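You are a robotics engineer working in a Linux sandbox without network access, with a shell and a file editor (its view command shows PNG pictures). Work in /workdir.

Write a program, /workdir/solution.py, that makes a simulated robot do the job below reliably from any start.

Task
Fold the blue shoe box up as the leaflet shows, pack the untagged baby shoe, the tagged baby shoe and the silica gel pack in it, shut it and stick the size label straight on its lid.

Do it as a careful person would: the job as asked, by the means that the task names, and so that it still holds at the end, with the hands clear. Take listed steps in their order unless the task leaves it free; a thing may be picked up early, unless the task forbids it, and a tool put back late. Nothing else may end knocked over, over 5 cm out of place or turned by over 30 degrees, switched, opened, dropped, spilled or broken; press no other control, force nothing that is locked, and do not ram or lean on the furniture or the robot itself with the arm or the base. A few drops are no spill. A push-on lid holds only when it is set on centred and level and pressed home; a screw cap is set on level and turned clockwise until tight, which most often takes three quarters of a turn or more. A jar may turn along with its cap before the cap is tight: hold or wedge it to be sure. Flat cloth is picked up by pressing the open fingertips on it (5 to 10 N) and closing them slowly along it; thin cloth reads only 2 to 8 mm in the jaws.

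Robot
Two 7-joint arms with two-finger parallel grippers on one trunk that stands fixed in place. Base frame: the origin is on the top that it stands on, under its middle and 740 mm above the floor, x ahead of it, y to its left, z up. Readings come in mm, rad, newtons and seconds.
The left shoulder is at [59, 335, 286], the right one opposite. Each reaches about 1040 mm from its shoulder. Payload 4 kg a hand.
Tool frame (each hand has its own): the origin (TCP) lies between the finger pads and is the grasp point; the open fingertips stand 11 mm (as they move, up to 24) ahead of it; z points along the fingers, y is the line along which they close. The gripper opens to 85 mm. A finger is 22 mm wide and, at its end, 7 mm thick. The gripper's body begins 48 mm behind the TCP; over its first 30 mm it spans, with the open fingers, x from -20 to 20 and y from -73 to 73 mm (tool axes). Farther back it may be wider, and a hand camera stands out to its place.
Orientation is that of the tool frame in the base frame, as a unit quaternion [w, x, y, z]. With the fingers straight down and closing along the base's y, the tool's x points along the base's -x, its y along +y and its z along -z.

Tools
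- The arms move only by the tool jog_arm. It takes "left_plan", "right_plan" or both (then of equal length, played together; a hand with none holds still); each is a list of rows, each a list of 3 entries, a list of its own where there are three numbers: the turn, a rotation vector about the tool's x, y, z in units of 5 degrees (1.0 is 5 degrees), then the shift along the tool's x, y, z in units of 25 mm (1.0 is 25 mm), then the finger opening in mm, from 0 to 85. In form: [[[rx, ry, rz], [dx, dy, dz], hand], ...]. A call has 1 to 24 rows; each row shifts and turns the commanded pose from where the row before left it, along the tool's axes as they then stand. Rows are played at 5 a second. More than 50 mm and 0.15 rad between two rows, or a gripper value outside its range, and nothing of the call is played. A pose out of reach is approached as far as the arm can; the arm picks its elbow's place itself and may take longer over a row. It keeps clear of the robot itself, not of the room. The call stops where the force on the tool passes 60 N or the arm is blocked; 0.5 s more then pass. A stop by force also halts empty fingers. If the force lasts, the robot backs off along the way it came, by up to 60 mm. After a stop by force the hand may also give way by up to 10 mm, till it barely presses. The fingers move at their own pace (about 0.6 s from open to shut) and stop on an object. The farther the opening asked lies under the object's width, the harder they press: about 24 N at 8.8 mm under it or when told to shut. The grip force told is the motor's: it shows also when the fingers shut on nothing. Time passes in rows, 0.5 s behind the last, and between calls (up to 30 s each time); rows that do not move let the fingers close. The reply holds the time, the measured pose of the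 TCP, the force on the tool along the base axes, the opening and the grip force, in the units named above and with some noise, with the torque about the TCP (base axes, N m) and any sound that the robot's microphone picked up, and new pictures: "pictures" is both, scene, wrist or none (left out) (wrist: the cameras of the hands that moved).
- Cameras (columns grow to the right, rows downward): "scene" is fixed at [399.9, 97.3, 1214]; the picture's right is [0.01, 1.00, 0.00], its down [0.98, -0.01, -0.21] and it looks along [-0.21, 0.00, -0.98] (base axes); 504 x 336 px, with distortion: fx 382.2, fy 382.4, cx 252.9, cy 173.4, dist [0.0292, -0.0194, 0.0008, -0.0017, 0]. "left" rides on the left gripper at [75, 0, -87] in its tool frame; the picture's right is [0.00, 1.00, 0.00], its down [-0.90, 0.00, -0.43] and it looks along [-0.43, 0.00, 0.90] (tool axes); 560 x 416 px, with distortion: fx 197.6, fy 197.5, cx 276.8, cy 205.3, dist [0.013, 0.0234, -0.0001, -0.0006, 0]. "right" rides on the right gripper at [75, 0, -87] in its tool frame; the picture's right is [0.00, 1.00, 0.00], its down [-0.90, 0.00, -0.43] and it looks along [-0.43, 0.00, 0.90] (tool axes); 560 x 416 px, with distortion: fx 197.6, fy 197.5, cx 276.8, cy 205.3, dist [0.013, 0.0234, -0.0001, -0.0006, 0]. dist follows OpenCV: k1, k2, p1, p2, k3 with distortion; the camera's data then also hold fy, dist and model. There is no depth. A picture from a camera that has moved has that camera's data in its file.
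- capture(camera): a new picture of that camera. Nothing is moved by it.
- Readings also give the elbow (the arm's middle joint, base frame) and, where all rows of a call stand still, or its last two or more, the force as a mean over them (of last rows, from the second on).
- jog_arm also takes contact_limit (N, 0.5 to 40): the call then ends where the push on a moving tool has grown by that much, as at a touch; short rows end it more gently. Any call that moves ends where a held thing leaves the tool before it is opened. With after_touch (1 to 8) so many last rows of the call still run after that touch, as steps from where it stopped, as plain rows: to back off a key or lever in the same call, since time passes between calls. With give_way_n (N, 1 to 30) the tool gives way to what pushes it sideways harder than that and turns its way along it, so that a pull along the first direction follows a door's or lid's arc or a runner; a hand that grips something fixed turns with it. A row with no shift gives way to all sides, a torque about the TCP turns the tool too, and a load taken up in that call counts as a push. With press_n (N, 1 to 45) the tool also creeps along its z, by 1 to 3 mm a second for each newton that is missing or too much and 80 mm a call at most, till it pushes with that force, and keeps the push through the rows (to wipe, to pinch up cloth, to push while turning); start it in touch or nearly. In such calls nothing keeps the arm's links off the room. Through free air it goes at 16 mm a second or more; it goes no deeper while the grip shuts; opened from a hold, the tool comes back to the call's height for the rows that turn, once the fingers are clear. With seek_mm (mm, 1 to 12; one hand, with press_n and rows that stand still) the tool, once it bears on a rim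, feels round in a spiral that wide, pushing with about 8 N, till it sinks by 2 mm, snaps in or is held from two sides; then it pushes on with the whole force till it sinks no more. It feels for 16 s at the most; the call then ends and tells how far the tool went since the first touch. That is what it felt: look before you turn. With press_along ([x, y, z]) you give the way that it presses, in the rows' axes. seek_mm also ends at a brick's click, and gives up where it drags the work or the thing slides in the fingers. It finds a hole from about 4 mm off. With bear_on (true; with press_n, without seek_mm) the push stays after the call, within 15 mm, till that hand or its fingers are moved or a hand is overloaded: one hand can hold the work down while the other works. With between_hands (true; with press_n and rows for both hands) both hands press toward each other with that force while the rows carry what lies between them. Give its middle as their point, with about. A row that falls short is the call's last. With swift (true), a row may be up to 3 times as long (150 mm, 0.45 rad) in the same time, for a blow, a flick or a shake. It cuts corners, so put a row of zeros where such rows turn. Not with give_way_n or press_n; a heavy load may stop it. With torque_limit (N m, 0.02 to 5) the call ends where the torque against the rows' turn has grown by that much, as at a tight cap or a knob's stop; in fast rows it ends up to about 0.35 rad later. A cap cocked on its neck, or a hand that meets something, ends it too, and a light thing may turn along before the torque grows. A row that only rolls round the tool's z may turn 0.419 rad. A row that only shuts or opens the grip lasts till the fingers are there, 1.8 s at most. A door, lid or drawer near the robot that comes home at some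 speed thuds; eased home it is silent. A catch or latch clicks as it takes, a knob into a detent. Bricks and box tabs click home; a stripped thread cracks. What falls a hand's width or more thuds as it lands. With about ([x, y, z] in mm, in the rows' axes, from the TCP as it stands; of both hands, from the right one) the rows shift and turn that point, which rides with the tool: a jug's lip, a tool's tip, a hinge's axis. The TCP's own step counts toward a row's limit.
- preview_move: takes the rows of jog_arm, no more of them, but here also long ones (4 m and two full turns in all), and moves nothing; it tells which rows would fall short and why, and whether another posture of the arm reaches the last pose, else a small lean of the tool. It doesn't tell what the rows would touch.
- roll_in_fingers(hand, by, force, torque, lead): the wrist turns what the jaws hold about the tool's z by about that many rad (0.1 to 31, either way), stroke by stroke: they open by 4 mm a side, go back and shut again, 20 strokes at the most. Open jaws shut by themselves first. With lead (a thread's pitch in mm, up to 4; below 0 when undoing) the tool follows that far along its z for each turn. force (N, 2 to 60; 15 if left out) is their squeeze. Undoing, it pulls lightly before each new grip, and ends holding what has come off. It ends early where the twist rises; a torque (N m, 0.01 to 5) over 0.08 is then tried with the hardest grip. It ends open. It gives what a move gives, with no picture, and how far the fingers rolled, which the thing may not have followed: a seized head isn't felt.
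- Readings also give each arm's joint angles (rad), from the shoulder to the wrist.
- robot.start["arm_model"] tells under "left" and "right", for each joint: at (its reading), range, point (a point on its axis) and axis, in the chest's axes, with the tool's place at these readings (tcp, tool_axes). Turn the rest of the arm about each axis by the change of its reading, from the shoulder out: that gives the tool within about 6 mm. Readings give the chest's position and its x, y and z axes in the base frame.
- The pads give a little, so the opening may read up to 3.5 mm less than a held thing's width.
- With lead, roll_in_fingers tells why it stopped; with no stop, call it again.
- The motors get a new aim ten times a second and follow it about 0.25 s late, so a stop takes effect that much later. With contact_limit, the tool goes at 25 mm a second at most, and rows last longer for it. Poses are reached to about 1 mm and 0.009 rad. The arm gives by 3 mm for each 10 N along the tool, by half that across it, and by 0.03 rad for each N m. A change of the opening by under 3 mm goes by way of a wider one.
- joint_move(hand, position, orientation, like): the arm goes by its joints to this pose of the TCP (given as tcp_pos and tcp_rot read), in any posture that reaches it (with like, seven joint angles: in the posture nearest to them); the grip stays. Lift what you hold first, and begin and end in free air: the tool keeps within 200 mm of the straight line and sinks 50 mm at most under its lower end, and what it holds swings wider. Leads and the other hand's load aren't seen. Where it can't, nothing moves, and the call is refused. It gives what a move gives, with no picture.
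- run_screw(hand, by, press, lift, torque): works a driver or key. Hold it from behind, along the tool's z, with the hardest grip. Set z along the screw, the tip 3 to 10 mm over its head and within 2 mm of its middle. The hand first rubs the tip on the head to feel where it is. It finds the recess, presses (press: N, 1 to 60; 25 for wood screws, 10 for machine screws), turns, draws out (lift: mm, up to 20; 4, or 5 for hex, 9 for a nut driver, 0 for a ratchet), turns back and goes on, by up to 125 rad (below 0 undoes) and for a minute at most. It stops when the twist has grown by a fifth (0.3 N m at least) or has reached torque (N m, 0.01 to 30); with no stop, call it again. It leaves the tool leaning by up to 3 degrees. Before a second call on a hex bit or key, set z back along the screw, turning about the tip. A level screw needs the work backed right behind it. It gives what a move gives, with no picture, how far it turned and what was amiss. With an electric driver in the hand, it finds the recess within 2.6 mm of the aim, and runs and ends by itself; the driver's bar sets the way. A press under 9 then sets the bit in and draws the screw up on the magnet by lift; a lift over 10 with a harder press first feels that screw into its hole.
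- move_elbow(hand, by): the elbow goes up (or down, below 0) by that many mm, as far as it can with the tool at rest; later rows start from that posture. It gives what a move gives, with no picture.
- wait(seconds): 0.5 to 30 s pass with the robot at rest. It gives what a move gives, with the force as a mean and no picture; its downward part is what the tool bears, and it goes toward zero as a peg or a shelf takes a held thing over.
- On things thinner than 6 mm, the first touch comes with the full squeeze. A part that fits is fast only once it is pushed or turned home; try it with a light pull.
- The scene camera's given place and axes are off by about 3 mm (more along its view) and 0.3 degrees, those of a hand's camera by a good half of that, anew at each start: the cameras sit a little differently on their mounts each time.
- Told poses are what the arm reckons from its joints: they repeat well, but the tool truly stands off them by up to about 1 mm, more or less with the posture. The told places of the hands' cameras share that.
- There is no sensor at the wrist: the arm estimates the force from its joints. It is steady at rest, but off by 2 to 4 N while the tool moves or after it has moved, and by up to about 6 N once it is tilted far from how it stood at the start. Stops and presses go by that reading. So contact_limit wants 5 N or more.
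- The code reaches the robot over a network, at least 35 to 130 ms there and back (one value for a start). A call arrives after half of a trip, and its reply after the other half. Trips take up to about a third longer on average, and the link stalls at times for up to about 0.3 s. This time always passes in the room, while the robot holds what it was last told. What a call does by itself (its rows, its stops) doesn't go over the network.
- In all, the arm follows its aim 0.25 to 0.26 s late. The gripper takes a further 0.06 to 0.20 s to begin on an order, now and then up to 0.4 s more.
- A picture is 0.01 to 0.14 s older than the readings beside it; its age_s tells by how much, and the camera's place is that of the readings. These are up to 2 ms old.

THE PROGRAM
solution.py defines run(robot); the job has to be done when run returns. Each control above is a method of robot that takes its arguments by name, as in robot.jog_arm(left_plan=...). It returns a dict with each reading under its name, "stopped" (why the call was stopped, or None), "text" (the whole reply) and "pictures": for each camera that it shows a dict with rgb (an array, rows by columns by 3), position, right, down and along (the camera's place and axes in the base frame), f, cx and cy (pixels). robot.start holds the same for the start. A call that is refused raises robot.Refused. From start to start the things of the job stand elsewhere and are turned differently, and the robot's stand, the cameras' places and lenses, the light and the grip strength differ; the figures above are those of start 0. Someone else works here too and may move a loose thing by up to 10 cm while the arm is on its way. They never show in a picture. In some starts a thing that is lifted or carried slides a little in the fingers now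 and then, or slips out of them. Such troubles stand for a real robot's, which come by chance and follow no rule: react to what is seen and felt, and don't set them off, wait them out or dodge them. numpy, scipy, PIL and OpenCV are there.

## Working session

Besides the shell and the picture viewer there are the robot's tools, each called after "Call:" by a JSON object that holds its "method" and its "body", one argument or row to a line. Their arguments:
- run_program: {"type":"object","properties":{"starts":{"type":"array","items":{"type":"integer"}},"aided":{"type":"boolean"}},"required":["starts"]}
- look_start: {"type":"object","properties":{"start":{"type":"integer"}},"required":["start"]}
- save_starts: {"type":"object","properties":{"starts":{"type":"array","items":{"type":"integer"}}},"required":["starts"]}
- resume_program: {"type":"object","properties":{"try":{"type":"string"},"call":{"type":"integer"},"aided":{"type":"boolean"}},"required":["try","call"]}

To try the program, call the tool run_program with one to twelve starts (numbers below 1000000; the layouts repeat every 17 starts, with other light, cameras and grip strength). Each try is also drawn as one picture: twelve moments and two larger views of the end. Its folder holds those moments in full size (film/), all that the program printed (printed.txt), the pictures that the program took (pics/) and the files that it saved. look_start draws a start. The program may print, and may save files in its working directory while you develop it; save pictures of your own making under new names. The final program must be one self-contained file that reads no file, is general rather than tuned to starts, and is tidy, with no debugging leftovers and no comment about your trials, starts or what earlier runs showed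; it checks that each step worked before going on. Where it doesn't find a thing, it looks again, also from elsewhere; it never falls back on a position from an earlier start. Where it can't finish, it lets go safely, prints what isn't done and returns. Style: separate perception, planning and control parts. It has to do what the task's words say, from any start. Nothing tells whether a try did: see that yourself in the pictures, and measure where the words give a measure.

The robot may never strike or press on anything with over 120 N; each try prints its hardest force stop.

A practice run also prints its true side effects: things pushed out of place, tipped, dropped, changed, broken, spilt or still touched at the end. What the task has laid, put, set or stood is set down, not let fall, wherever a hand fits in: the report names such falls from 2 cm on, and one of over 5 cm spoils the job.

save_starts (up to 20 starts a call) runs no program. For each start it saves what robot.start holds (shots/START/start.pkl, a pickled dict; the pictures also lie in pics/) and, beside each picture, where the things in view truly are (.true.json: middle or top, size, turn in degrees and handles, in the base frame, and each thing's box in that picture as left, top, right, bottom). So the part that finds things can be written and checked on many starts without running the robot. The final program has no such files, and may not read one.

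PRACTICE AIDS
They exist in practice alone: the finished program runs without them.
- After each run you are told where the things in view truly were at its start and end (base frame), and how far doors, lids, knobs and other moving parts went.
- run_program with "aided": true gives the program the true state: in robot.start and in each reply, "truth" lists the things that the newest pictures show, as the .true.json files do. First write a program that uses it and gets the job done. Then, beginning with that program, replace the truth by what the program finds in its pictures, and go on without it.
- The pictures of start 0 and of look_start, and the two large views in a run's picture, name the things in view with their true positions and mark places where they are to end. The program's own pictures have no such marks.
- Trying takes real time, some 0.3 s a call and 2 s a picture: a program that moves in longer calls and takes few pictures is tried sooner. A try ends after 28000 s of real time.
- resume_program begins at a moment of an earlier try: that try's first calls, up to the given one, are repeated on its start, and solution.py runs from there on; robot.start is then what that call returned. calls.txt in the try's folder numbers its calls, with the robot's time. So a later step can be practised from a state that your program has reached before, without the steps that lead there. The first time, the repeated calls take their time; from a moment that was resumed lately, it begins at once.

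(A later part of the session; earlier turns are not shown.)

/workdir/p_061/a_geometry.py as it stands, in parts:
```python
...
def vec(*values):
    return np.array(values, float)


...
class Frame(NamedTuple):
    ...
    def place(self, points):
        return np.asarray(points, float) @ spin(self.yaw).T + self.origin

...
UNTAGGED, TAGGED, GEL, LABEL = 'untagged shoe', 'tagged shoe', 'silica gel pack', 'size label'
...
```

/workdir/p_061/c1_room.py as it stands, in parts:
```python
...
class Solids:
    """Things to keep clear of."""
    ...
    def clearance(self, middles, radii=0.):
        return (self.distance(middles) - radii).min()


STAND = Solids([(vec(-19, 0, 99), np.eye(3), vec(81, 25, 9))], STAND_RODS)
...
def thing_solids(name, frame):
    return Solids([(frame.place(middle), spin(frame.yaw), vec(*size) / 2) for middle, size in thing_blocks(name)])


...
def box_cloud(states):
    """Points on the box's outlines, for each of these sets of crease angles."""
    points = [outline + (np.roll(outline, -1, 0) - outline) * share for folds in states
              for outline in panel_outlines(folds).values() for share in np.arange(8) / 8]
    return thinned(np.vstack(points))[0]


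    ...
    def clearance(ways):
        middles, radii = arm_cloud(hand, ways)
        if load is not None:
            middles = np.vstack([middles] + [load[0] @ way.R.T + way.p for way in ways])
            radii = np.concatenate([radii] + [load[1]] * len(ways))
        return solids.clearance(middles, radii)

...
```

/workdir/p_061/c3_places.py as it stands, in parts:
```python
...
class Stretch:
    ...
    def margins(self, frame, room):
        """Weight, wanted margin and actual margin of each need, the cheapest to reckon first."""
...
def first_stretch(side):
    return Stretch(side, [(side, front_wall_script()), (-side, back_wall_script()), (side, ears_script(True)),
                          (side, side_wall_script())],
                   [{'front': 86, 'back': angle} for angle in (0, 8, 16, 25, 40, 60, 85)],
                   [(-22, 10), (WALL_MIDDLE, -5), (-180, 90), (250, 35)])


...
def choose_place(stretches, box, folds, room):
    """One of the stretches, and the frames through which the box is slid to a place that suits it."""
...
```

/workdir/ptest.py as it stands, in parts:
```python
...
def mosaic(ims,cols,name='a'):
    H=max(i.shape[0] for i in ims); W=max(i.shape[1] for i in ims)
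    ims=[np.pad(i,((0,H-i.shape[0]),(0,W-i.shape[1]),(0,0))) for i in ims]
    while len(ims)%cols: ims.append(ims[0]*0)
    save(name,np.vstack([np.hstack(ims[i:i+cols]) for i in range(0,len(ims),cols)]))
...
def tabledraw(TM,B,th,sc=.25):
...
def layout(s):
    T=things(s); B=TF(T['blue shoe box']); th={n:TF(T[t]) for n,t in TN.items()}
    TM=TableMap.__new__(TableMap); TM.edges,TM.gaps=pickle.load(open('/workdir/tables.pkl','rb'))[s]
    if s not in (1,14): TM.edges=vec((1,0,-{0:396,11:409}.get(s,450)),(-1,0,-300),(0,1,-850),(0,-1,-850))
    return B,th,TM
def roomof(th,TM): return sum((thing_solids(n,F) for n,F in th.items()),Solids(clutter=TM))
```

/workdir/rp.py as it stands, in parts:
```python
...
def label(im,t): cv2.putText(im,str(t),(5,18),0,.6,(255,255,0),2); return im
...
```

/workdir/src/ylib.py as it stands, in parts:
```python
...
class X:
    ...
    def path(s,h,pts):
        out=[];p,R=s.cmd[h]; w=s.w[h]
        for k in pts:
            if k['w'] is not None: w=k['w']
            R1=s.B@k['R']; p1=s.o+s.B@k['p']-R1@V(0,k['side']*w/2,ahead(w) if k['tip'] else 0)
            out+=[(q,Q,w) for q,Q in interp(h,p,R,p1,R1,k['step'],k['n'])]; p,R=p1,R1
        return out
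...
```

View /workdir/v/a.png

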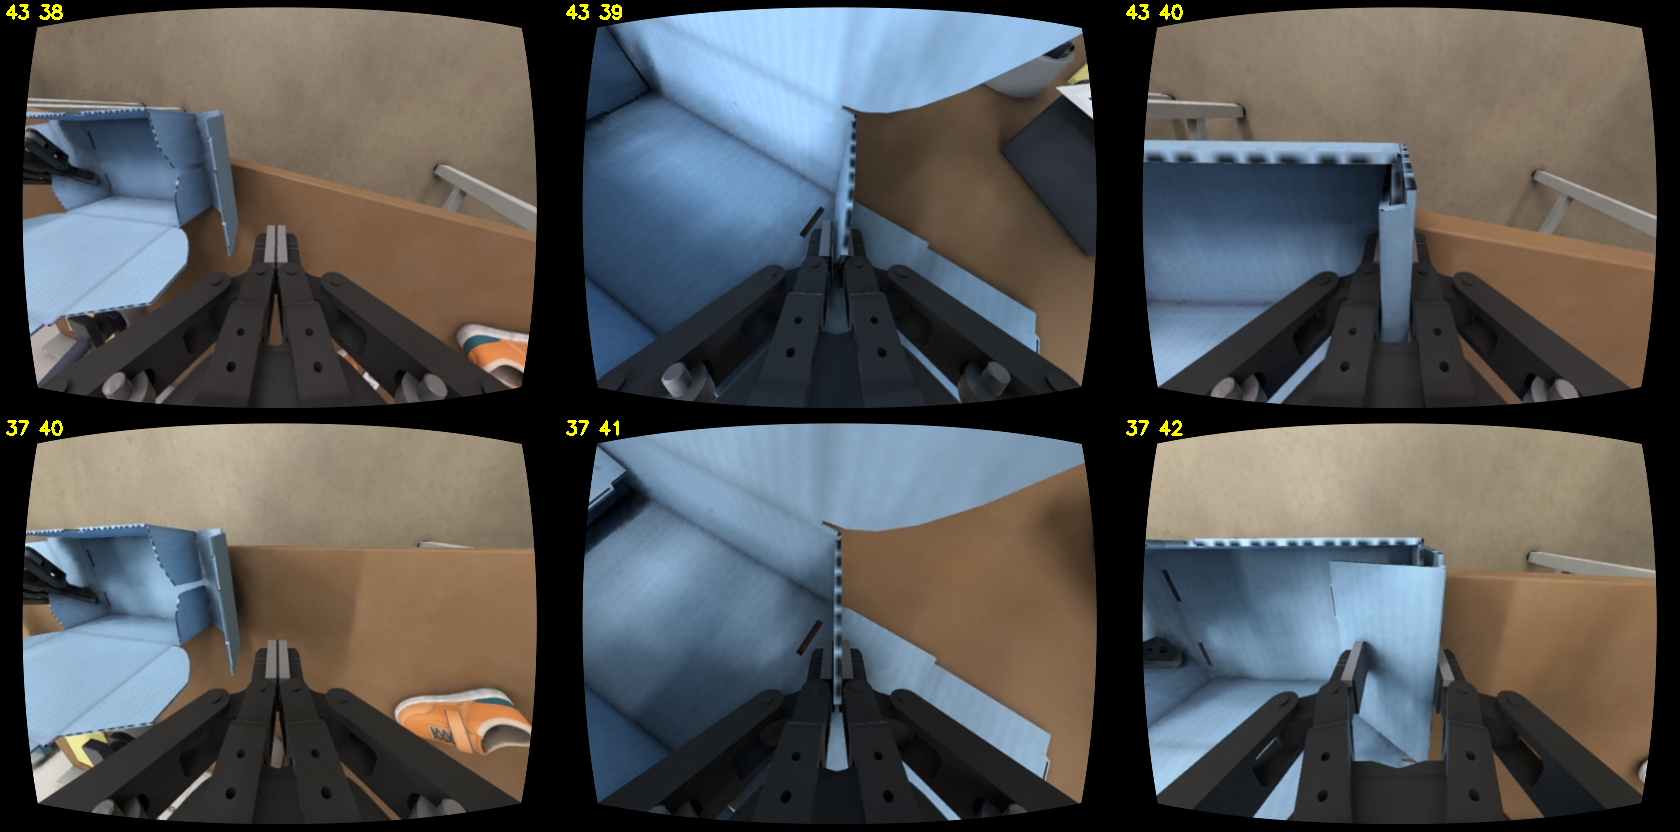

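```bash
cd /workdir; grep -A16 "^def back_wall_script" runs/060_start19/solution.py | tail -13; grep "LOOK\|==\|PLAN\|TIGHT\|TROUBLE" runs/061_start27/log.txt | awk '/^== 1/,0' | sed 's/ r[fb]e=[-0-9/]*//g; s/ l[fb]e=[-0-9/]*//g; s/ [rl][oti]?*=[-0-9/]*//g' | cut -c1-170;  grep "lid=" runs/060_start27/log.txt | head -3 | cut -c1-200
```

```text
    def held(wall, fold, rise=0):
        turn = lean(FRONT, wall) @ lean(OUT, 90 - fold)
        return tips_at(vec(105, 66.5, 1.5 + rise) + turn @ (0, 6, 36), turn @ lean(BACK, 50) @ down(BACK), 0)

    loose = held(88, 55, 3).opened(24)
    return Script({'pinch': [*ear.ramp(), ear.jaws(0, 56, 20, rows=2), held(0, 90).opened(20, 1), held(0, 90).opened(0)],
                   'raise': [*(held(wall, 90) for wall in (3, 7, 12, 18, 25, 33, 41, 48)),
                             *map(held, (55, 62, 68, 74, 79, 85, 90), (85, 78, 71, 64, 58, 55, 55))],
                   'bear': [held(90, 55, -9).paced(4)],
                   'leave': [held(88, 55, 3).paced(4), *(held(88, fold, 3) for fold in (75, 100, 80, 60)),
                             loose, loose.drawn_back(110), tips_at((200, -20, 130), lean(OUT, 15) @ UPRIGHT, 0)]},
                  pressing((-50, 28), lean(FRONT, 15) @ UPRIGHT), ear)

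== 1 put the blank in reach call 19 t81
  PLAN choose_place (-1, array([ 370., -225.,   80.])) 5s
  PLAN pushers [('left', array([140. ,  10. ,  21.1])), ('right', array([-140. ,   -1.3,   23.5]))] 0s
  LOOK#15 push_blank moved[ 3.6 -4.4 -0.5] err[1.  0.  0.4] q0.94 n404 0.6s 
  PLAN pushers [('left', array([140. ,  10. ,  21.1])), ('right', array([-140. ,    3.8,   23.2]))] 0s
  LOOK#17 push_blank moved[ 3.8 -5.9 -0.5] err[ 1.5 -0.3  0.3] q0.95 n334 0.6s 
== 2 fold up the front and back walls call 29 t106
  LOOK#19 fold_front_wall moved[ 0.2 -0.3  0.1] err[ 1.7 -0.6  0.4] q0.92 n467 0.5s front?=-0/0 
  LOOK#21 fold_front_wall moved[-1.   1.1 -0.7] err[ 1.8 -0.3 -0.2] q0.94 n272 0.6s front?=18/18 
  LOOK#23 fold_front_wall moved[-1.4  1.6 -1. ] err[ 0.8 -0.6 -0.3] q0.92 n491 0.5s front?=88/87 
  LOOK#25 fold_back_wall moved[-0.6  0.7 -0.1] err[ 0.1  0.  -0.3] q0.91 n466 0.6s front=87/87 rbe?=1/0 
  TIGHT lift_edge  left reach 145 at 6/7 [304. -54.  73.] [400.  19. 175.] roll 175 at 6
  TIGHT fold_back_wall  left reach 133 at 17/21 [ 294. -106.   53.] [388.   3. -16.] roll 176 at 4
== 3 fold the first side wall call 57 t174
  LOOK#27 fold_ears moved[-1.9 -5.4 -1.3] err[ 0.2 -0.8  0.4] q0.71 n281 0.6s front=87/- back=86/- rw=-10/0 
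  LOOK#29 fold_ears moved[-0.1 -0.4  0.3] err[-0.1 -0.2 -0.3] q0.90 n280 0.5s front=85/87 back=87/86 lbe?=80/- 
  LOOK#31 look_at_front_ear moved[ 2.2  6.3 -0.3] err[ 0.7 -0.4  0.4] q0.88 n328 0.5s front=88/- back=87/86 
  LOOK#33 look_at_front_ear moved[-0.4 -0.6  0.2] err[-0.  -0.  -0.3] q0.89 n336 0.5s front=86/- back=87/- lid=-9/- 
  LOOK#35 look_at_front_ear moved[-1.1 -0.3  0.1] err[-0.1 -0.1 -0.2] q0.91 n308 0.4s front=88/- back=87/86 lbe?=80/- 
  LOOK#37 raise_side_wall moved[ 0.7 -1.8  0.7] err[-0.9 -0.2 -0.5] q0.85 n372 0.5s front=87/86 back=86/86 lid=-9/- 
== 4 fold the second side wall call 97 t263
  TIGHT change_hold  left reach -24 at 10/41 [ 370. -134.   33.] [ 731.  116. -152.] roll 152 at 10
  LOOK#39 change_hold moved[ 1.8 -1.2 -0. ] err[1.4 0.8 0.4] q0.89 n322 0.5s front=85/85 back=81/85 rbe?=54/- 
  PLAN choose_place (1, []) 0s
  LOOK#41 fold_ears moved[ 0.8 -0.9  0.1] err[1.  0.6 0.6] q0.87 n335 0.7s front=85/85 back=86/85 
  LOOK#43 fold_ears moved[ 0.7 -1.4  0.2] err[ 1.7 -0.8 -0.3] q0.88 n249 0.6s front=86/85 back=85/85 lid=0/-17 rbe?=80/- 
  LOOK#45 look_at_front_ear moved[-0.1 -0.  -0.2] err[ 0.4 -0.  -0.4] q0.90 n290 0.6s front=86/85 back=84/85 
  LOOK#47 look_at_front_ear moved[ 0.1  0.3 -0.1] err[ 0.5  0.3 -0.5] q0.97 n296 0.5s front=90/90 back=85/85 rbe?=80/- 
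  LOOK#49 raise_side_wall moved[-0.8 -0.1 -0.1] err[-0.  -0.7  0.4] q0.87 n353 0.7s front=88/89 back=84/85 
== 5 set the box ready for packing call 135 t347
  LOOK#51 finish_folding moved[ 0.4 -0.9  0.1] err[0.8 0.5 0.5] q0.90 n245 0.6s front=88/- back=83/- 
  PLAN choose_place (-1, array([ 310., -250.,  130.])) 2s
  LOOK#53 finish_folding moved[ 0.5 -2.6  0.5] err[-1.  -1.3  0.5] q0.97 n544 0.5s front=90/- back=84/- lid=-15/- 
  PLAN choose_packing (1, {'untagged shoe': -1, 'tagged shoe': 1, 'silica gel pack': 0}) 1s
== 6 pack the untagged shoe call 145 t367
  TIGHT pack  right reach -7 at 4/5 [  48. -517.   59.] [248.  22. 164.] roll 164 at 4
  TIGHT pack  right reach -7 at 0/6 [  48. -517.   59.] [248.  22. 164.] roll 164 at 0
  LOOK#57 pack moved[ 0.6  0.5 -0.4] err[-0.4 -0.8  0.1] q0.79 n225 0.4s front=89/89 back=84/84 lid=-1/-17 lw=-12/-6 
== 7 pack the tagged shoe call 159 t397
  LOOK#61 pack moved[1.3 0.1 0.2] err[ 0.9 -0.7  0.3] q0.94 n233 0.4s front=89/- back=86/- lid=-7/-17 lw=-14/-6 
== 8 pack the silica gel pack call 172 t420
  LOOK#65 pack moved[ 0.  -0.3  0. ] err[ 0.9 -1.   0.4] q0.92 n118 0.5s front=89/- back=84/- lid=-3/-17 
== 9 shut the box call 185 t443
  LOOK#67 fold_flap moved[-0.2  1.4  0.1] err[0.7 0.4 0.5] q0.69 n313 0.4s front=90/89 back=83/- 
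  TROUBLE Trouble("the lid's flap is not between the fingers") ['fold_flap', 'expect_card']
  LOOK#72 fold_flap moved[ 1.6 -0.9 -0. ] err[1.6 0.2 0.5] q0.72 n335 0.6s front=91/89 back=83/- 
  TROUBLE Trouble("the lid's flap is not between the fingers") ['fold_flap', 'expect_card']
  LOOK#77 fold_flap moved[1.6 0.5 0. ] err[ 1.1 -0.2  0.5] q0.70 n320 0.5s front=90/89 back=83/- 
  TROUBLE Trouble("the lid's flap is not between the fingers") ['shut', 'with_retries', 'fold_flap', 'expect_card']
  LOOK#30 fold_back_wall moved[  3.8 -11.7   0.4] err[ 0.7  0.5 -0.3] q0.60 n360 1.9s front=87/86 back=3/32 lid=-5/-19 rfe=-11/- rbe?=56/49 lfe=-13/-12 lbe=10/0 
```

View /workdir/runs/061_start27/film.png

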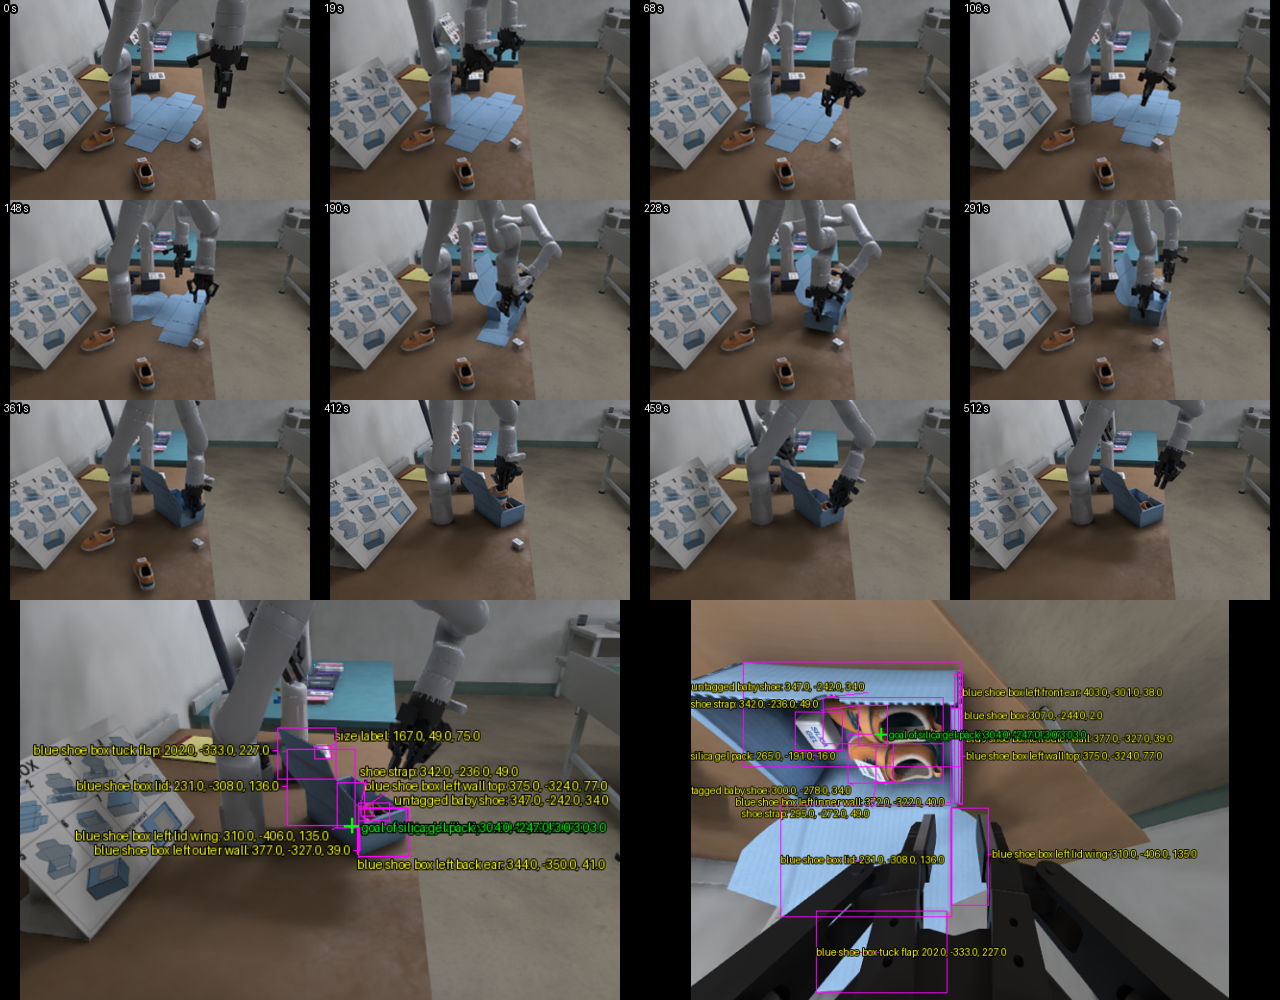

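```bash
cd /workdir; grep -n "STAND_RODS" -B1 -A4 p/a_geometry.py; cat ptest.py | cut -c1-200 | head -50; cat mtest.py | cut -c1-220
```

```text
27-UPPER_ARM, FOREARM, WRIST_TO_TCP = 420.8, 314.4, 309.5
28:STAND_RODS = [(np.array(one, float), np.array(two, float), radius) for one, two, radius in (
29-    ((60, 330, 0), (60, 330, 300), 48), ((60, -330, 0), (60, -330, 300), 48),
30-    ((0, 0, 0), (0, 0, 40), 50), ((0, 0, 100), (-125, 0, 600), 25))]
31-FRONT, BACK = -90, 90                      # azimuths in the box's frame
32-
import sys,time,json,glob,os; sys.path.insert(0,'/workdir')
import tools; from tools import save
import numpy as np
np.set_printoptions(precision=2,suppress=True,linewidth=200)
src=''.join(open('/workdir/p/'+f).read() for f in sorted(os.listdir('/workdir/p')) if f[0] in 'abc')
exec(src)
from mock import things
def handway(c,w):
    # tool pose from camera data
    Rc=np.array([c['right'],c['down'],c['along']]).T; Tc=np.array([[0,1,0],[-.9026,0,-.4305],[-.4305,0,.9026]]).T
    R=Rc@Tc.T; return Way(c['position']-R@vec(75,0,-87),R,w)
BASES=[capsule(vec(60,s*330,0),vec(60,s*330,330),50) for s in (1,-1)]+[capsule(vec(0,0,0),vec(0,0,100),45),capsule(vec(0,0,100),vec(-125,0,600),25),brick((-100,62),(-25,25),(90,108))]
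def views(files,widths,mounts=None,casts=None):
    mounts={} if mounts is None else mounts; casts={} if casts is None else casts; out=[]
    for f,w in zip(files,widths):
        c=tools.load(f); n=f[:-4].split('_')[-1]
        v=View(n,c,casts.get(n,0),mounts,BASES+(hand_shape(handway(c,w)) if n!='scene' else [])); v.file=f
        v.rgb=cv2.undistort(c['rgb'],np.array([[c['f'],0,c['cx']],[0,c['fy'],c['cy']],[0,0,1]]),c['dist']); out.append(v)
    E=Eyes(None); E.balance(out[:7]); [setattr(v,'colour',v.classes(E.casts.get(v.camera,0))) for v in out]
    return out
def survey(s):
    f=sorted(glob.glob(f'/workdir/runs/055_start{s}/pics/*.png')); return views(f,[85]*7+[50]*4),json.load(open(f'/workdir/runs/055_start{s}/truth.json'))
TF=lambda t:Frame(*t['centre'][:2],t['yaw'])
def draw(v,parts=(),z=2,cover=True,crop=None):
    im=v.rgb.copy()
    if cover: im[~v.open]=im[~v.open]*.5+(0,90,0)
    im=cv2.resize(im,None,fx=z,fy=z,interpolation=cv2.INTER_CUBIC)
    for col,pieces in parts:
        a,b,sh,n,e,f=v.outline(pieces,col,3); C=np.vstack(pieces); m=v.project(C[a]*(1-sh)+C[b]*sh)
        for p,q,k in zip(m,e,f):
            cv2.circle(im,tuple(np.int32((p+.5)*z*8-4)),6,(0,255,0) if k and norm(p-q)<1.6 else (255,0,0),-1,shift=3)
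    if crop is not None:
        c=v.project(vec(*crop[:3])); im=cv2.getRectSubPix(im,(crop[3],crop[3]),tuple(map(float,np.clip((c+.5)*z,0,5000))))
    return im
def mosaic(ims,cols,name='a'):
    H=max(i.shape[0] for i in ims); W=max(i.shape[1] for i in ims)
    ims=[np.pad(i,((0,H-i.shape[0]),(0,W-i.shape[1]),(0,0))) for i in ims]
    while len(ims)%cols: ims.append(ims[0]*0)
    save(name,np.vstack([np.hstack(ims[i:i+cols]) for i in range(0,len(ims),cols)]))
import pickle
_survey=survey
def survey(s):
    V,T=_survey(s)
    if os.path.exists('/workdir/mounts.pkl'): V[0].mounts.update(pickle.load(open('/workdir/mounts.pkl','rb'))[s])
    return V,T
def rect(v,F,xr,yr,z,s,step=20):
    X,Y=np.meshgrid(np.arange(*xr,1/s),np.arange(yr[1],yr[0],-1/s)); uv=v.project(F.place(np.dstack([X,Y,X*0+z]))).astype('f4')
    return tools.grid(cv2.remap(v.rgb,uv[...,0],uv[...,1],cv2.INTER_CUBIC),xr,yr,s,step)
TN={UNTAGGED:'untagged baby shoe',TAGGED:'tagged baby shoe',GEL:'silica gel pack',LABEL:'size label'}
def known_pieces(B,things):
# offline crash test of the whole job with a kinematic mock and stubbed perception
import sys,os,time,pickle,numpy as np; sys.path.insert(0,'/workdir'); os.chdir('/tmp')
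import solution as S, ptest, mock
for n in map(int,sys.argv[1:]):
    r=mock.Mock(n); B,th,TM=ptest.layout(n); real=S.Cell.__dict__['survey']
    def survey(c,p):
        c.view_from(S.LOOKOUTS[0]); c.view_from(S.LOOKOUTS[1]); c.box=S.Frame(*B); c.table=TM; c.view_box()
        for k,f in th.items(): c.close_view(f.origin+(0,0,25)); c.things[k]=S.Frame(*f)
    S.Cell.survey=survey
    def look(c,doubts={},cameras=0,**k):
        return {k:(0 if S.who() in('look',) and 0 else 90) if k in doubts and max(doubts[k])>92 or k in doubts and k[0] in('outer',) else 0 for k in S.CREASE_PLAY}
    S.Cell.look_at_box=look; S.Cell.recognise=lambda *a:True; S.Cell.look_at_front_ear=lambda *a:60; S.Cell.expect_unmoved=lambda *a:0; S.expect_fold=S.expect_held=lambda *a:0; S.Crew.expect_card=lambda *a,**k:0
    S.Arms.lag=lambda s,h:-3*S.vec(1,1,1); S.Eyes.view=lambda *a:None; S.Cell.look_at_label=lambda *a:S.BASE; S.fit=lambda v,m,f,**k:S.Fit(f,{},1,100); S.Arms.force=lambda s,h:S.vec(0,0,-4.*(S.who()=='force' or 1)*(s.tol
    oj=r.jog_arm
    def jog(**k): x=oj(**k); x['text']='click'; return x
    r.jog_arm=jog; t=time.time(); S.D.n=0
    S.run(r); print(n,'robot %.0fs calls %d cpu %.0fs'%(r.r['time_s'],r.calls,time.time()-t))
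    sys.stdout.flush()
    for h in ():
        p=np.array([a for a,b,c in r.trace[h]]); R=np.array([b for a,b,c in r.trace[h]]); print('  ',h,'reach %.0f roll %.0f'%(S.reach_margin(h,p,R).min(),abs(S.arm_posture(h,p,R)[2]).max()))
    os.system('grep -E "PLAN|TROUBLE|Error|==" /tmp/log.txt' if len(sys.argv)==2 else 'grep -E "TIGHT|TROUBLE|Error" /tmp/log.txt')
```

```bash
cd /workdir; cat p/a_geometry.py | sed -n 1,330p | grep -v "^$" | awk 'NR>15' | cut -c1-150 | sed -n 1,270p
```

```text
from scipy.spatial.transform import Rotation
# ======================================================================================
# Geometry and models
# ======================================================================================
HANDS = ('left', 'right')
SHOULDER = {'left': np.array([59., 335., 286.]), 'right': np.array([59., -335., 286.])}
UPPER_ARM, FOREARM, WRIST_TO_TCP = 420.8, 314.4, 309.5
STAND_RODS = [(np.array(one, float), np.array(two, float), radius) for one, two, radius in (
    ((60, 330, 0), (60, 330, 300), 48), ((60, -330, 0), (60, -330, 300), 48),
    ((0, 0, 0), (0, 0, 40), 50), ((0, 0, 100), (-125, 0, 600), 25))]
FRONT, BACK = -90, 90                      # azimuths in the box's frame
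class Trouble(Exception):
    """A step did not work."""
class OutOfReach(Trouble):
    """An arm fell well short of a pose."""
class Blocked(Trouble):
    """A move was stopped by force."""
class Slipped(Trouble):
    """A carried thing has left the fingers."""
def vec(*values):
    return np.array(values, float)
def sin(angle):
    return math.sin(math.radians(angle))
def cos(angle):
    return math.cos(math.radians(angle))
def wrap(angle):
    return (angle + 180) % 360 - 180
def norm(vectors):
    return np.linalg.norm(vectors, axis=-1)
def other(hand):
    return 'left' if hand == 'right' else 'right'
def outward(side):
    """The azimuth that points away from the box on this side."""
    return 90 - 90 * side
def spin(angle):
    return np.array([[cos(angle), -sin(angle), 0], [sin(angle), cos(angle), 0], [0, 0, 1]])
def lean(azimuth, angle):
    """The turn that tips the top of an upright thing toward the azimuth."""
    tip_over = np.array([[cos(angle), 0, sin(angle)], [0, 1, 0], [-sin(angle), 0, cos(angle)]])
    return spin(azimuth) @ tip_over @ spin(-azimuth)
def down(camera):
    """The tool's orientation with the fingers straight down and its camera toward this azimuth."""
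    return spin(camera + 180) @ np.diag([-1., 1., -1.])
def fingertip(width):
    """How far the fingertips stand ahead of the TCP at this opening."""
    return 11.2 + 0.963 * (math.sqrt(56.7 ** 2 - (width / 2 - 5.5) ** 2) - 43)
class Way(NamedTuple):
    """A waypoint: pose of the TCP and opening, reached in at least `rows` rows of at most `step` mm."""
    p: np.ndarray
    R: np.ndarray
    width: float
    step: float = 45
    rows: int = 1
    def opened(self, width, rows=3):
        return Way(self.p, self.R, width, self.step, rows)
    def drawn_back(self, distance, step=45):
        return Way(self.p - self.R[:, 2] * distance, self.R, self.width, step)
    def shifted(self, shift, step=45):
        return Way(self.p + np.asarray(shift, float), self.R, self.width, step)
    def turned(self, turn, about):
        return Way(about + turn @ (self.p - about), turn @ self.R, self.width)
    def apart(self, way):
        """The distance between two poses; a turn counts by how far it moves a point 100 mm from its axis."""
        return norm(self.p - way.p) + 100 * Rotation.from_matrix(self.R.T @ way.R).magnitude()
    def paced(self, step):
        return self._replace(step=step)
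def stacked(ways):
    return np.array([way.p for way in ways]), np.array([way.R for way in ways])
def tcp_at(point, R, width, **pace):
    return Way(vec(*point), R, width, **pace)
def tips_at(point, R, width, finger=0, **pace):
    """Put the point between the fingertips, or on the pad of one finger (+1, -1: the tool's y)."""
    return Way(vec(*point) - R @ vec(0, finger * width / 2, fingertip(width)), R, width, **pace)
class Frame(NamedTuple):
    """Where a thing stands on the table."""
    x: float
    y: float
    yaw: float
    @property
    def origin(self):
        return vec(self.x, self.y, 0)
    def place(self, points):
        return np.asarray(points, float) @ spin(self.yaw).T + self.origin
    def local(self, points):
        return (np.asarray(points, float) - self.origin) @ spin(self.yaw)
    def way(self, way):
        return way._replace(p=self.place(way.p), R=spin(self.yaw) @ way.R)
    def frame(self, inner):
        return Frame(*self.place(inner.origin)[:2], wrap(self.yaw + inner.yaw))
    def inverse(self):
        return Frame(*self.local(np.zeros(3))[:2], -self.yaw)
    def toward(self, goal, share):
        return Frame(self.x + (goal.x - self.x) * share, self.y + (goal.y - self.y) * share,
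                     self.yaw + wrap(goal.yaw - self.yaw) * share)
    def distance(self, goal):
        """About how far the ends of the box move between the two."""
        return math.hypot(goal.x - self.x, goal.y - self.y) + 2.5 * abs(wrap(goal.yaw - self.yaw))
BASE = Frame(0, 0, 0)
def _box_panels():
    """name: (parent, a point on its crease, direction away from the crease, outline when flat)."""
    def band(near, far, half):
        return [(half, near), (half, far), (-half, far), (-half, near)]
    panels = {
        'floor': (None, None, None, band(-66.5, 66.5, 108)),
        'front': ('floor', (0, -66.5), FRONT, band(-66.5, -141.5, 105)),
        'back': ('floor', (0, 66.5), BACK, band(66.5, 142, 105)),
        'lid': ('back', (0, 142), BACK, band(142, 271, 97)),
        'flap': ('lid', (0, 271), BACK, band(271, 340.3, 93)),
    }
    ear = [(105, 69), (168, 69), (168, 123), (143, 137.5), (105, 139.5)]
    for side in (1, -1):
        for name, parent, crease, outline in (
                ('front ear', 'front', 105, [(u, -v) for u, v in ear]),
                ('back ear', 'back', 105, ear),
                ('wing', 'lid', 97, [(97, 143), (130, 156), (146, 173), (164, 199), (164, 242), (97, 266)]),
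                ('outer', 'floor', 108, [(108, -68), (183, -68), (183, 68), (108, 68)]),
                ('top', ('outer', side), 183, [(183, -65), (190, -65), (190, 65), (183, 65)]),
                ('inner', ('top', side), 190, [(190, -63.5), (264, -61), (264, 61), (190, 63.5)])):
            panels[name, side] = (parent, (crease * side, 0), outward(side), [(u * side, v) for u, v in outline])
    return panels
PANELS = _box_panels()
CARD = 3.
def panel_poses(folds):
    """Turn and shift of each panel from its flat place, for these crease angles."""
    poses = {'floor': (np.eye(3), np.zeros(3))}
    for name, (parent, crease, azimuth, _) in PANELS.items():
        if parent is not None:
            turn, crease = lean(azimuth, -folds.get(name, 0)), vec(*crease, CARD / 2)
            R, shift = poses[parent]
            poses[name] = (R @ turn, R @ (crease - turn @ crease) + shift)
    return poses
def panel_outlines(folds, level=CARD / 2):
    """The outline of each panel in the box's frame, at this level within the card."""
    return {name: np.array([(u, v, level) for u, v in PANELS[name][3]]) @ R.T + shift
            for name, (R, shift) in panel_poses(folds).items()}
def side_folded(side):
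    return {(name, side): 90 for name in ('front ear', 'back ear', 'outer', 'top', 'inner')}
WALLS_UP = {'front': 86, 'back': 85}
OPEN_BOX = {'front': 88, 'back': 85, **side_folded(1), **side_folded(-1)}
SHUT_BOX = {**OPEN_BOX, 'front': 89, 'back': 88, 'lid': 93, 'flap': 87, ('wing', 1): 89, ('wing', -1): 89}
UNTAGGED, TAGGED, GEL, LABEL = 'untagged shoe', 'tagged shoe', 'silica gel pack', 'size label'
SHOE_SIZE, GEL_SIZE, FEEDER_SIZE = (54, 135, 62), (40, 30, 25), (120, 118, 75)
LABEL_SIZE, LABEL_HEIGHT = (102, 92), 75
FEEDER_BEHIND = 37                          # the feeder's middle lies this far behind the label's
def thing_blocks(name):
    """Middle and size of the blocks that a thing fills, in its own frame."""
    if name == LABEL:
        return [((0, FEEDER_BEHIND, FEEDER_SIZE[2] / 2), FEEDER_SIZE), ((0, 0, LABEL_HEIGHT), (*LABEL_SIZE, 4))]
    size = GEL_SIZE if name == GEL else SHOE_SIZE
    return [((0, 0, size[2] / 2), size)]
def hand_spheres(width):
    """Middles (tool frame) and radii of spheres that cover a hand and its wrist."""
    half, tip = width / 2, fingertip(width)
    spheres = [(0, 0, -72, 28), (0, 0, -112, 42), (0, 0, -155, 47), (0, 0, -205, 47), (0, 0, -255, 47),
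               (0, 0, -WRIST_TO_TCP, 55), (82, 0, -97, 27), (-40, 0, -102, 24)]
    for s in (1, -1):
        spheres += [(0, s * (half + 3), tip - 10, 11), (0, s * (half + 5), tip - 28, 12),
                    (0, s * (half + 16), tip - 48, 17), (0, s * (44 + half / 4), -62, 20), (58, s * 22, -155, 29)]
    spheres = np.array(spheres, float)
    return spheres[:, :3], spheres[:, 3]
def hand_cloud(ways):
    """The spheres of a hand at all these waypoints."""
    middles, radii = [], []
    for way in ways:
        middle, radius = hand_spheres(way.width)
        middles.append(middle @ way.R.T + way.p)
        radii.append(radius)
    return np.vstack(middles), np.concatenate(radii)
def wrist_and_forearm(hand, p, R):
    """The wrist as seen from the shoulder, and the way the forearm points with the elbow up. Works on stacks of poses."""
    wrist = p - WRIST_TO_TCP * R[..., 2] - SHOULDER[hand]
    distance = norm(wrist)[..., None]
    along = wrist / distance
    cone = np.arccos(np.clip((FOREARM ** 2 + distance ** 2 - UPPER_ARM ** 2) / (2 * FOREARM * distance), -1, 1))
    up = vec(0, 0, 1) - along * along[..., 2:]
    return wrist, along * np.cos(cone) - up / norm(up)[..., None] * np.sin(cone)
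def arm_cloud(hand, ways):
    """The spheres of a hand and its forearm at all these waypoints."""
    (middles, radii), (wrist, forearm) = hand_cloud(ways), wrist_and_forearm(hand, *stacked(ways))
    more = np.vstack([SHOULDER[hand] + wrist - forearm * back for back in (75, 150, 225, 300)])
    return np.vstack([middles, more]), np.append(radii, np.full(len(more), 48))
def arm_posture(hand, p, R):
    """Wrist distance from the shoulder, least bend of the wrist, and roll of the last joint.
    The roll is 0 where the camera faces the way the forearm points.
    """
    wrist, forearm = wrist_and_forearm(hand, p, R)
    distance = norm(wrist)
    to_hand, to_forearm = (np.arccos(np.clip((wrist * axis).sum(-1) / distance, -1, 1)) for axis in (R[..., 2], forearm))
    roll = np.arctan2((forearm * R[..., 1]).sum(-1), (forearm * R[..., 0]).sum(-1))
    return distance, np.degrees(to_hand - to_forearm), np.degrees(roll)
def reach_margin(hand, p, R):
    """Roughly how many mm the poses lie inside what the arm reaches."""
    distance, bend, _ = arm_posture(hand, p, R)
    return np.minimum(np.minimum(distance - 255, 712 - distance), 4 * (110 - bend))
def straight(start, goal):
    """Waypoints, one to a row, on the straight way between two."""
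    turn = Rotation.from_matrix(start.R.T @ goal.R).as_rotvec()
    rows = max(goal.rows, math.ceil(norm(goal.p - start.p) / goal.step), math.ceil(norm(turn) / 0.14))
    return [Way(start.p + (goal.p - start.p) * share, start.R @ Rotation.from_rotvec(turn * share).as_matrix(),
                goal.width) for share in np.arange(1, rows + 1) / rows]
def in_rows(start, ways):
    rows = []
    for way in ways:
        rows += straight(rows[-1] if rows else start, way)
    return rows
```

```bash
cd /workdir; tail -n +51 ptest.py | cut -c1-200; cat > t5.py <<'E'
import sys; sys.path.insert(0,"/workdir")
from rp import *
for n in [int(a) for a in sys.argv[1:]] or range(17):
    B,th,TM=layout(n)
    room=sum((thing_solids(k,f) for k,f in th.items()),Solids(clutter=TM))
    try:
        t=time.time(); st,path=choose_place([first_stretch(s) for s in (1,-1)],B,{},room); P=path[-1] if path else B
        fine=P.place(box_cloud([{'front':86,'back':a} for a in range(0,90,4)]))
        print(n,vec(*B).round(),'->',vec(*P).round(),'side',st.side,[round(m) for _,_,m in st.margins(P,room)],'fine stand %.0f'%STAND.clearance(fine[fine[:,2]>6]),'room %.0f'%room.clearance(fine),'%.0fs'%(time.time()-t))
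    except Trouble as e: print(n,e)
E
python3 t5.py
```

```text
    P=box_model({}).placed(B)[0][1]
    for n,F in things.items():
        P=P+[brick(*zip(-h-12,h+12))@R.T+m for m,R,h in thing_solids(n,F).blocks]
    return P
def tabledraw(TM,B,th,sc=.25):
    cells=np.stack(np.broadcast_arrays(GRID_X[:,None],GRID_Y),-1); im=np.zeros(cells.shape[:2]+(3,),np.uint8); im[TM.inside(cells)>0]=(120,90,60)
    for k,g in enumerate(TM.gaps): im[g==0]=(130+30*k,130+30*k,255-40*k)
    im=cv2.resize(im,None,fx=CELL*sc,fy=CELL*sc,interpolation=cv2.INTER_NEAREST)
    P=lambda p:np.int32(np.c_[(p[:,1]-GRID_Y[0])*sc,(p[:,0]-GRID_X[0])*sc])
    for Bi,fo,c in B:
        for p in box_model(fo).placed(Bi)[0][1]: cv2.polylines(im,[cv2.convexHull(P(p))],True,c)
    for n,F in th.items():
        for m,R,h in thing_solids(n,F).blocks: cv2.polylines(im,[cv2.convexHull(P(brick(*zip(-h,h))@R.T+m))],True,(255,160,0))
    for p in [(60,330),(60,-330),(0,0)]: cv2.circle(im,tuple(P(vec(p))[0]),int(48*sc),(0,255,0),1)
    return im
def layout(s):
    T=things(s); B=TF(T['blue shoe box']); th={n:TF(T[t]) for n,t in TN.items()}
    TM=TableMap.__new__(TableMap); TM.edges,TM.gaps=pickle.load(open('/workdir/tables.pkl','rb'))[s]
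    if s not in (1,14): TM.edges=vec((1,0,-{0:396,11:409}.get(s,450)),(-1,0,-300),(0,1,-850),(0,-1,-850))
    return B,th,TM
def roomof(th,TM): return sum((thing_solids(n,F) for n,F in th.items()),Solids(clutter=TM))
0 [227. 219.  84.] -> [370. 175.  90.] side 1 [21, 57, 2, 14, 22] fine stand 14 room 14 2s
1 [480. -92. 144.] -> [ 445. -125.  130.] side -1 [182, 22, 20, 11, -20] fine stand 39 room 8 4s
2 [ 267. -253.   76.] -> [ 415. -150.   90.] side -1 [30, -1, 90, 17, 35] fine stand 40 room 17 2s
3 [ 314. -191.  107.] -> [ 415. -150.   90.] side -1 [30, -1, 90, 41, 46] fine stand 40 room 75 2s
4 [291.  38. 112.] -> [415. -25.  90.] side -1 [30, 3, 29, 27, 17] fine stand 25 room 48 2s
5 [313. 265. 101.] -> [370. 225. 100.] side 1 [86, 34, -13, -6, 21] fine stand -7 room 2 3s
6 [338. 244.  74.] -> [415. 175.  90.] side 1 [30, 99, -9, 16, 50] fine stand 16 room 24 2s
7 [313.  76.  87.] -> [415.  25.  90.] side 1 [30, 29, 3, 27, 13] fine stand 25 room 27 2s
8 [247. 144.  99.] -> [415. 100.  90.] side 1 [30, 61, -6, 27, 26] fine stand 26 room 44 2s
9 [ 326. -256.   93.] -> [ 415. -150.   90.] side -1 [30, -1, 90, 21, 32] fine stand 40 room 22 2s
10 [ 258. -279.   71.] -> [ 385. -125.  110.] side -1 [12, 32, 90, -8, -15] fine stand -10 room 12 6s
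11 [ 263. -201.   63.] -> [ 370. -175.   90.] side -1 [34, 2, 57, 14, 22] fine stand 14 room 90 1s
12 [308.  91.  86.] -> [400.  75.  80.] side 1 [27, 70, 8, 14, -2] fine stand 15 room 14 3s
13 [ 293. -202.  106.] -> [ 415. -150.   90.] side -1 [30, -1, 90, 41, 33] fine stand 40 room 47 2s
14 there is no place where both arms can work on the box
15 [ 338. -176.   88.] -> [ 415. -150.   90.] side -1 [30, -1, 90, 41, 46] fine stand 40 room 47 2s
16 [276.  90.  88.] -> [415.  25.  90.] side 1 [30, 29, 3, 27, 25] fine stand 25 room 34 2s
```

```bash
cd /workdir; cat > t5.py <<'E'
import sys; sys.path.insert(0,"/workdir")
from rp import *
ims=[]
for n in [1,5,10,12,14,0]:
    B,th,TM=layout(n); print(n,{k[:5]:vec(*f).round() for k,f in th.items()})
    Bs=[(B,{},(100,150,255))]
    for drop in ((),(GEL,),(GEL,TAGGED,UNTAGGED),(LABEL,)):
        room=roomof({k:f for k,f in th.items() if k not in drop},TM)
        try:
            t=time.time(); st,path=choose_place([first_stretch(s) for s in (1,-1)],B,{},room); P=path[-1] if path else B
            fine=P.place(box_cloud([{'front':86,'back':a} for a in range(0,90,4)]))
            print('  ',[d[:5] for d in drop],vec(*P).round(),'side',st.side,[round(m) for _,_,m in st.margins(P,room)],'fine stand %.0f'%STAND.clearance(fine[fine[:,2]>6]),'room %.0f'%room.clearance(fine),'%.0fs'%(time.time()-t))
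            if not drop: Bs.append((P,{},(255,255,255)))
        except Trouble as e: print('  ',drop,e)
    ims.append(label(tabledraw(TM,Bs,th,.35),n))
mosaic(ims,2)
E
python3 t5.py
```

```text
1 {'untag': array([ 803., -417.,  -26.]), 'tagge': array([ 653., -372.,  136.]), 'silic': array([ 444., -440., -110.]), 'size ': array([184., -48., 110.])}
   [] [ 445. -125.  130.] side -1 [182, 22, 20, 11, -20] fine stand 39 room 8 5s
   ['silic'] [ 445. -125.  130.] side -1 [182, 22, 20, 11, -20] fine stand 39 room 8 5s
   ['silic', 'tagge', 'untag'] [ 475. -200.  110.] side -1 [209, 16, 27, 18, 22] fine stand 47 room 18 3s
   ['size '] [430. -75. 120.] side -1 [158, 23, 19, 63, 17] fine stand 61 room 69 2s
5 {'untag': array([  97., -198.,   58.]), 'tagge': array([204., -29., 141.]), 'silic': array([101., -33., -21.]), 'size ': array([108., 531.,  83.])}
   [] [370. 225. 100.] side 1 [86, 34, -13, -6, 21] fine stand -7 room 2 4s
   ['silic'] [370. 225. 100.] side 1 [86, 34, -13, -6, 21] fine stand -7 room 2 4s
   ['silic', 'tagge', 'untag'] [415. 150.  90.] side 1 [30, 90, -1, 41, 46] fine stand 40 room 163 2s
   ['size '] [370. 225. 100.] side 1 [86, 34, -13, -6, 21] fine stand -7 room 2 3s
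10 {'untag': array([  18., -518.,  124.]), 'tagge': array([ 225., -663.,   25.]), 'silic': array([ 392., -486.,  136.]), 'size ': array([167.,  49., 102.])}
   [] [ 385. -125.  110.] side -1 [12, 32, 90, -8, -15] fine stand -10 room 12 6s
   ['silic'] [ 385. -225.   80.] side -1 [71, -25, 47, 9, 24] fine stand 8 room 11 3s
   ['silic', 'tagge', 'untag'] [ 385. -225.   80.] side -1 [71, -25, 47, 9, 24] fine stand 8 room 11 3s
   ['size '] [415. -25.  90.] side -1 [30, 3, 29, 27, 62] fine stand 25 room 147 2s
12 {'untag': array([ 233., -392., -143.]), 'tagge': array([ 299., -250.,  113.]), 'silic': array([ 119., -111.,  140.]), 'size ': array([301., 424.,  99.])}
   [] [400.  75.  80.] side 1 [27, 70, 8, 14, -2] fine stand 15 room 14 3s
   ['silic'] [400.  75.  80.] side 1 [27, 70, 8, 14, -2] fine stand 15 room 14 3s
   ['silic', 'tagge', 'untag'] [415.  25.  90.] side 1 [30, 29, 3, 27, 21] fine stand 25 room 82 2s
   ['size '] [415. 150.  90.] side 1 [30, 90, -1, 41, 46] fine stand 40 room 85 2s
14 {'untag': array([ 86., 656.,  72.]), 'tagge': array([ 166.,  528., -116.]), 'silic': array([  33.,  569., -177.]), 'size ': array([ 206.,  -90., -126.])}
   () there is no place where both arms can work on the box
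   ('silica gel pack',) there is no place where both arms can work on the box
   ('silica gel pack', 'tagged shoe', 'untagged shoe') there is no place where both arms can work on the box
   ('size label',) there is no place where both arms can work on the box
0 {'untag': array([ 237., -278.,  -35.]), 'tagge': array([ 230., -121.,   86.]), 'silic': array([ 94., -75., 128.]), 'size ': array([261., 594.,  76.])}
   [] [370. 175.  90.] side 1 [21, 57, 2, 14, 22] fine stand 14 room 14 2s
   ['silic'] [370. 175.  90.] side 1 [21, 57, 2, 14, 22] fine stand 14 room 14 2s
   ['silic', 'tagge', 'untag'] [370. 175.  90.] side 1 [21, 57, 2, 14, 22] fine stand 14 room 100 2s
   ['size '] [370. 175.  90.] side 1 [21, 57, 2, 14, 22] fine stand 14 room 14 2s
```

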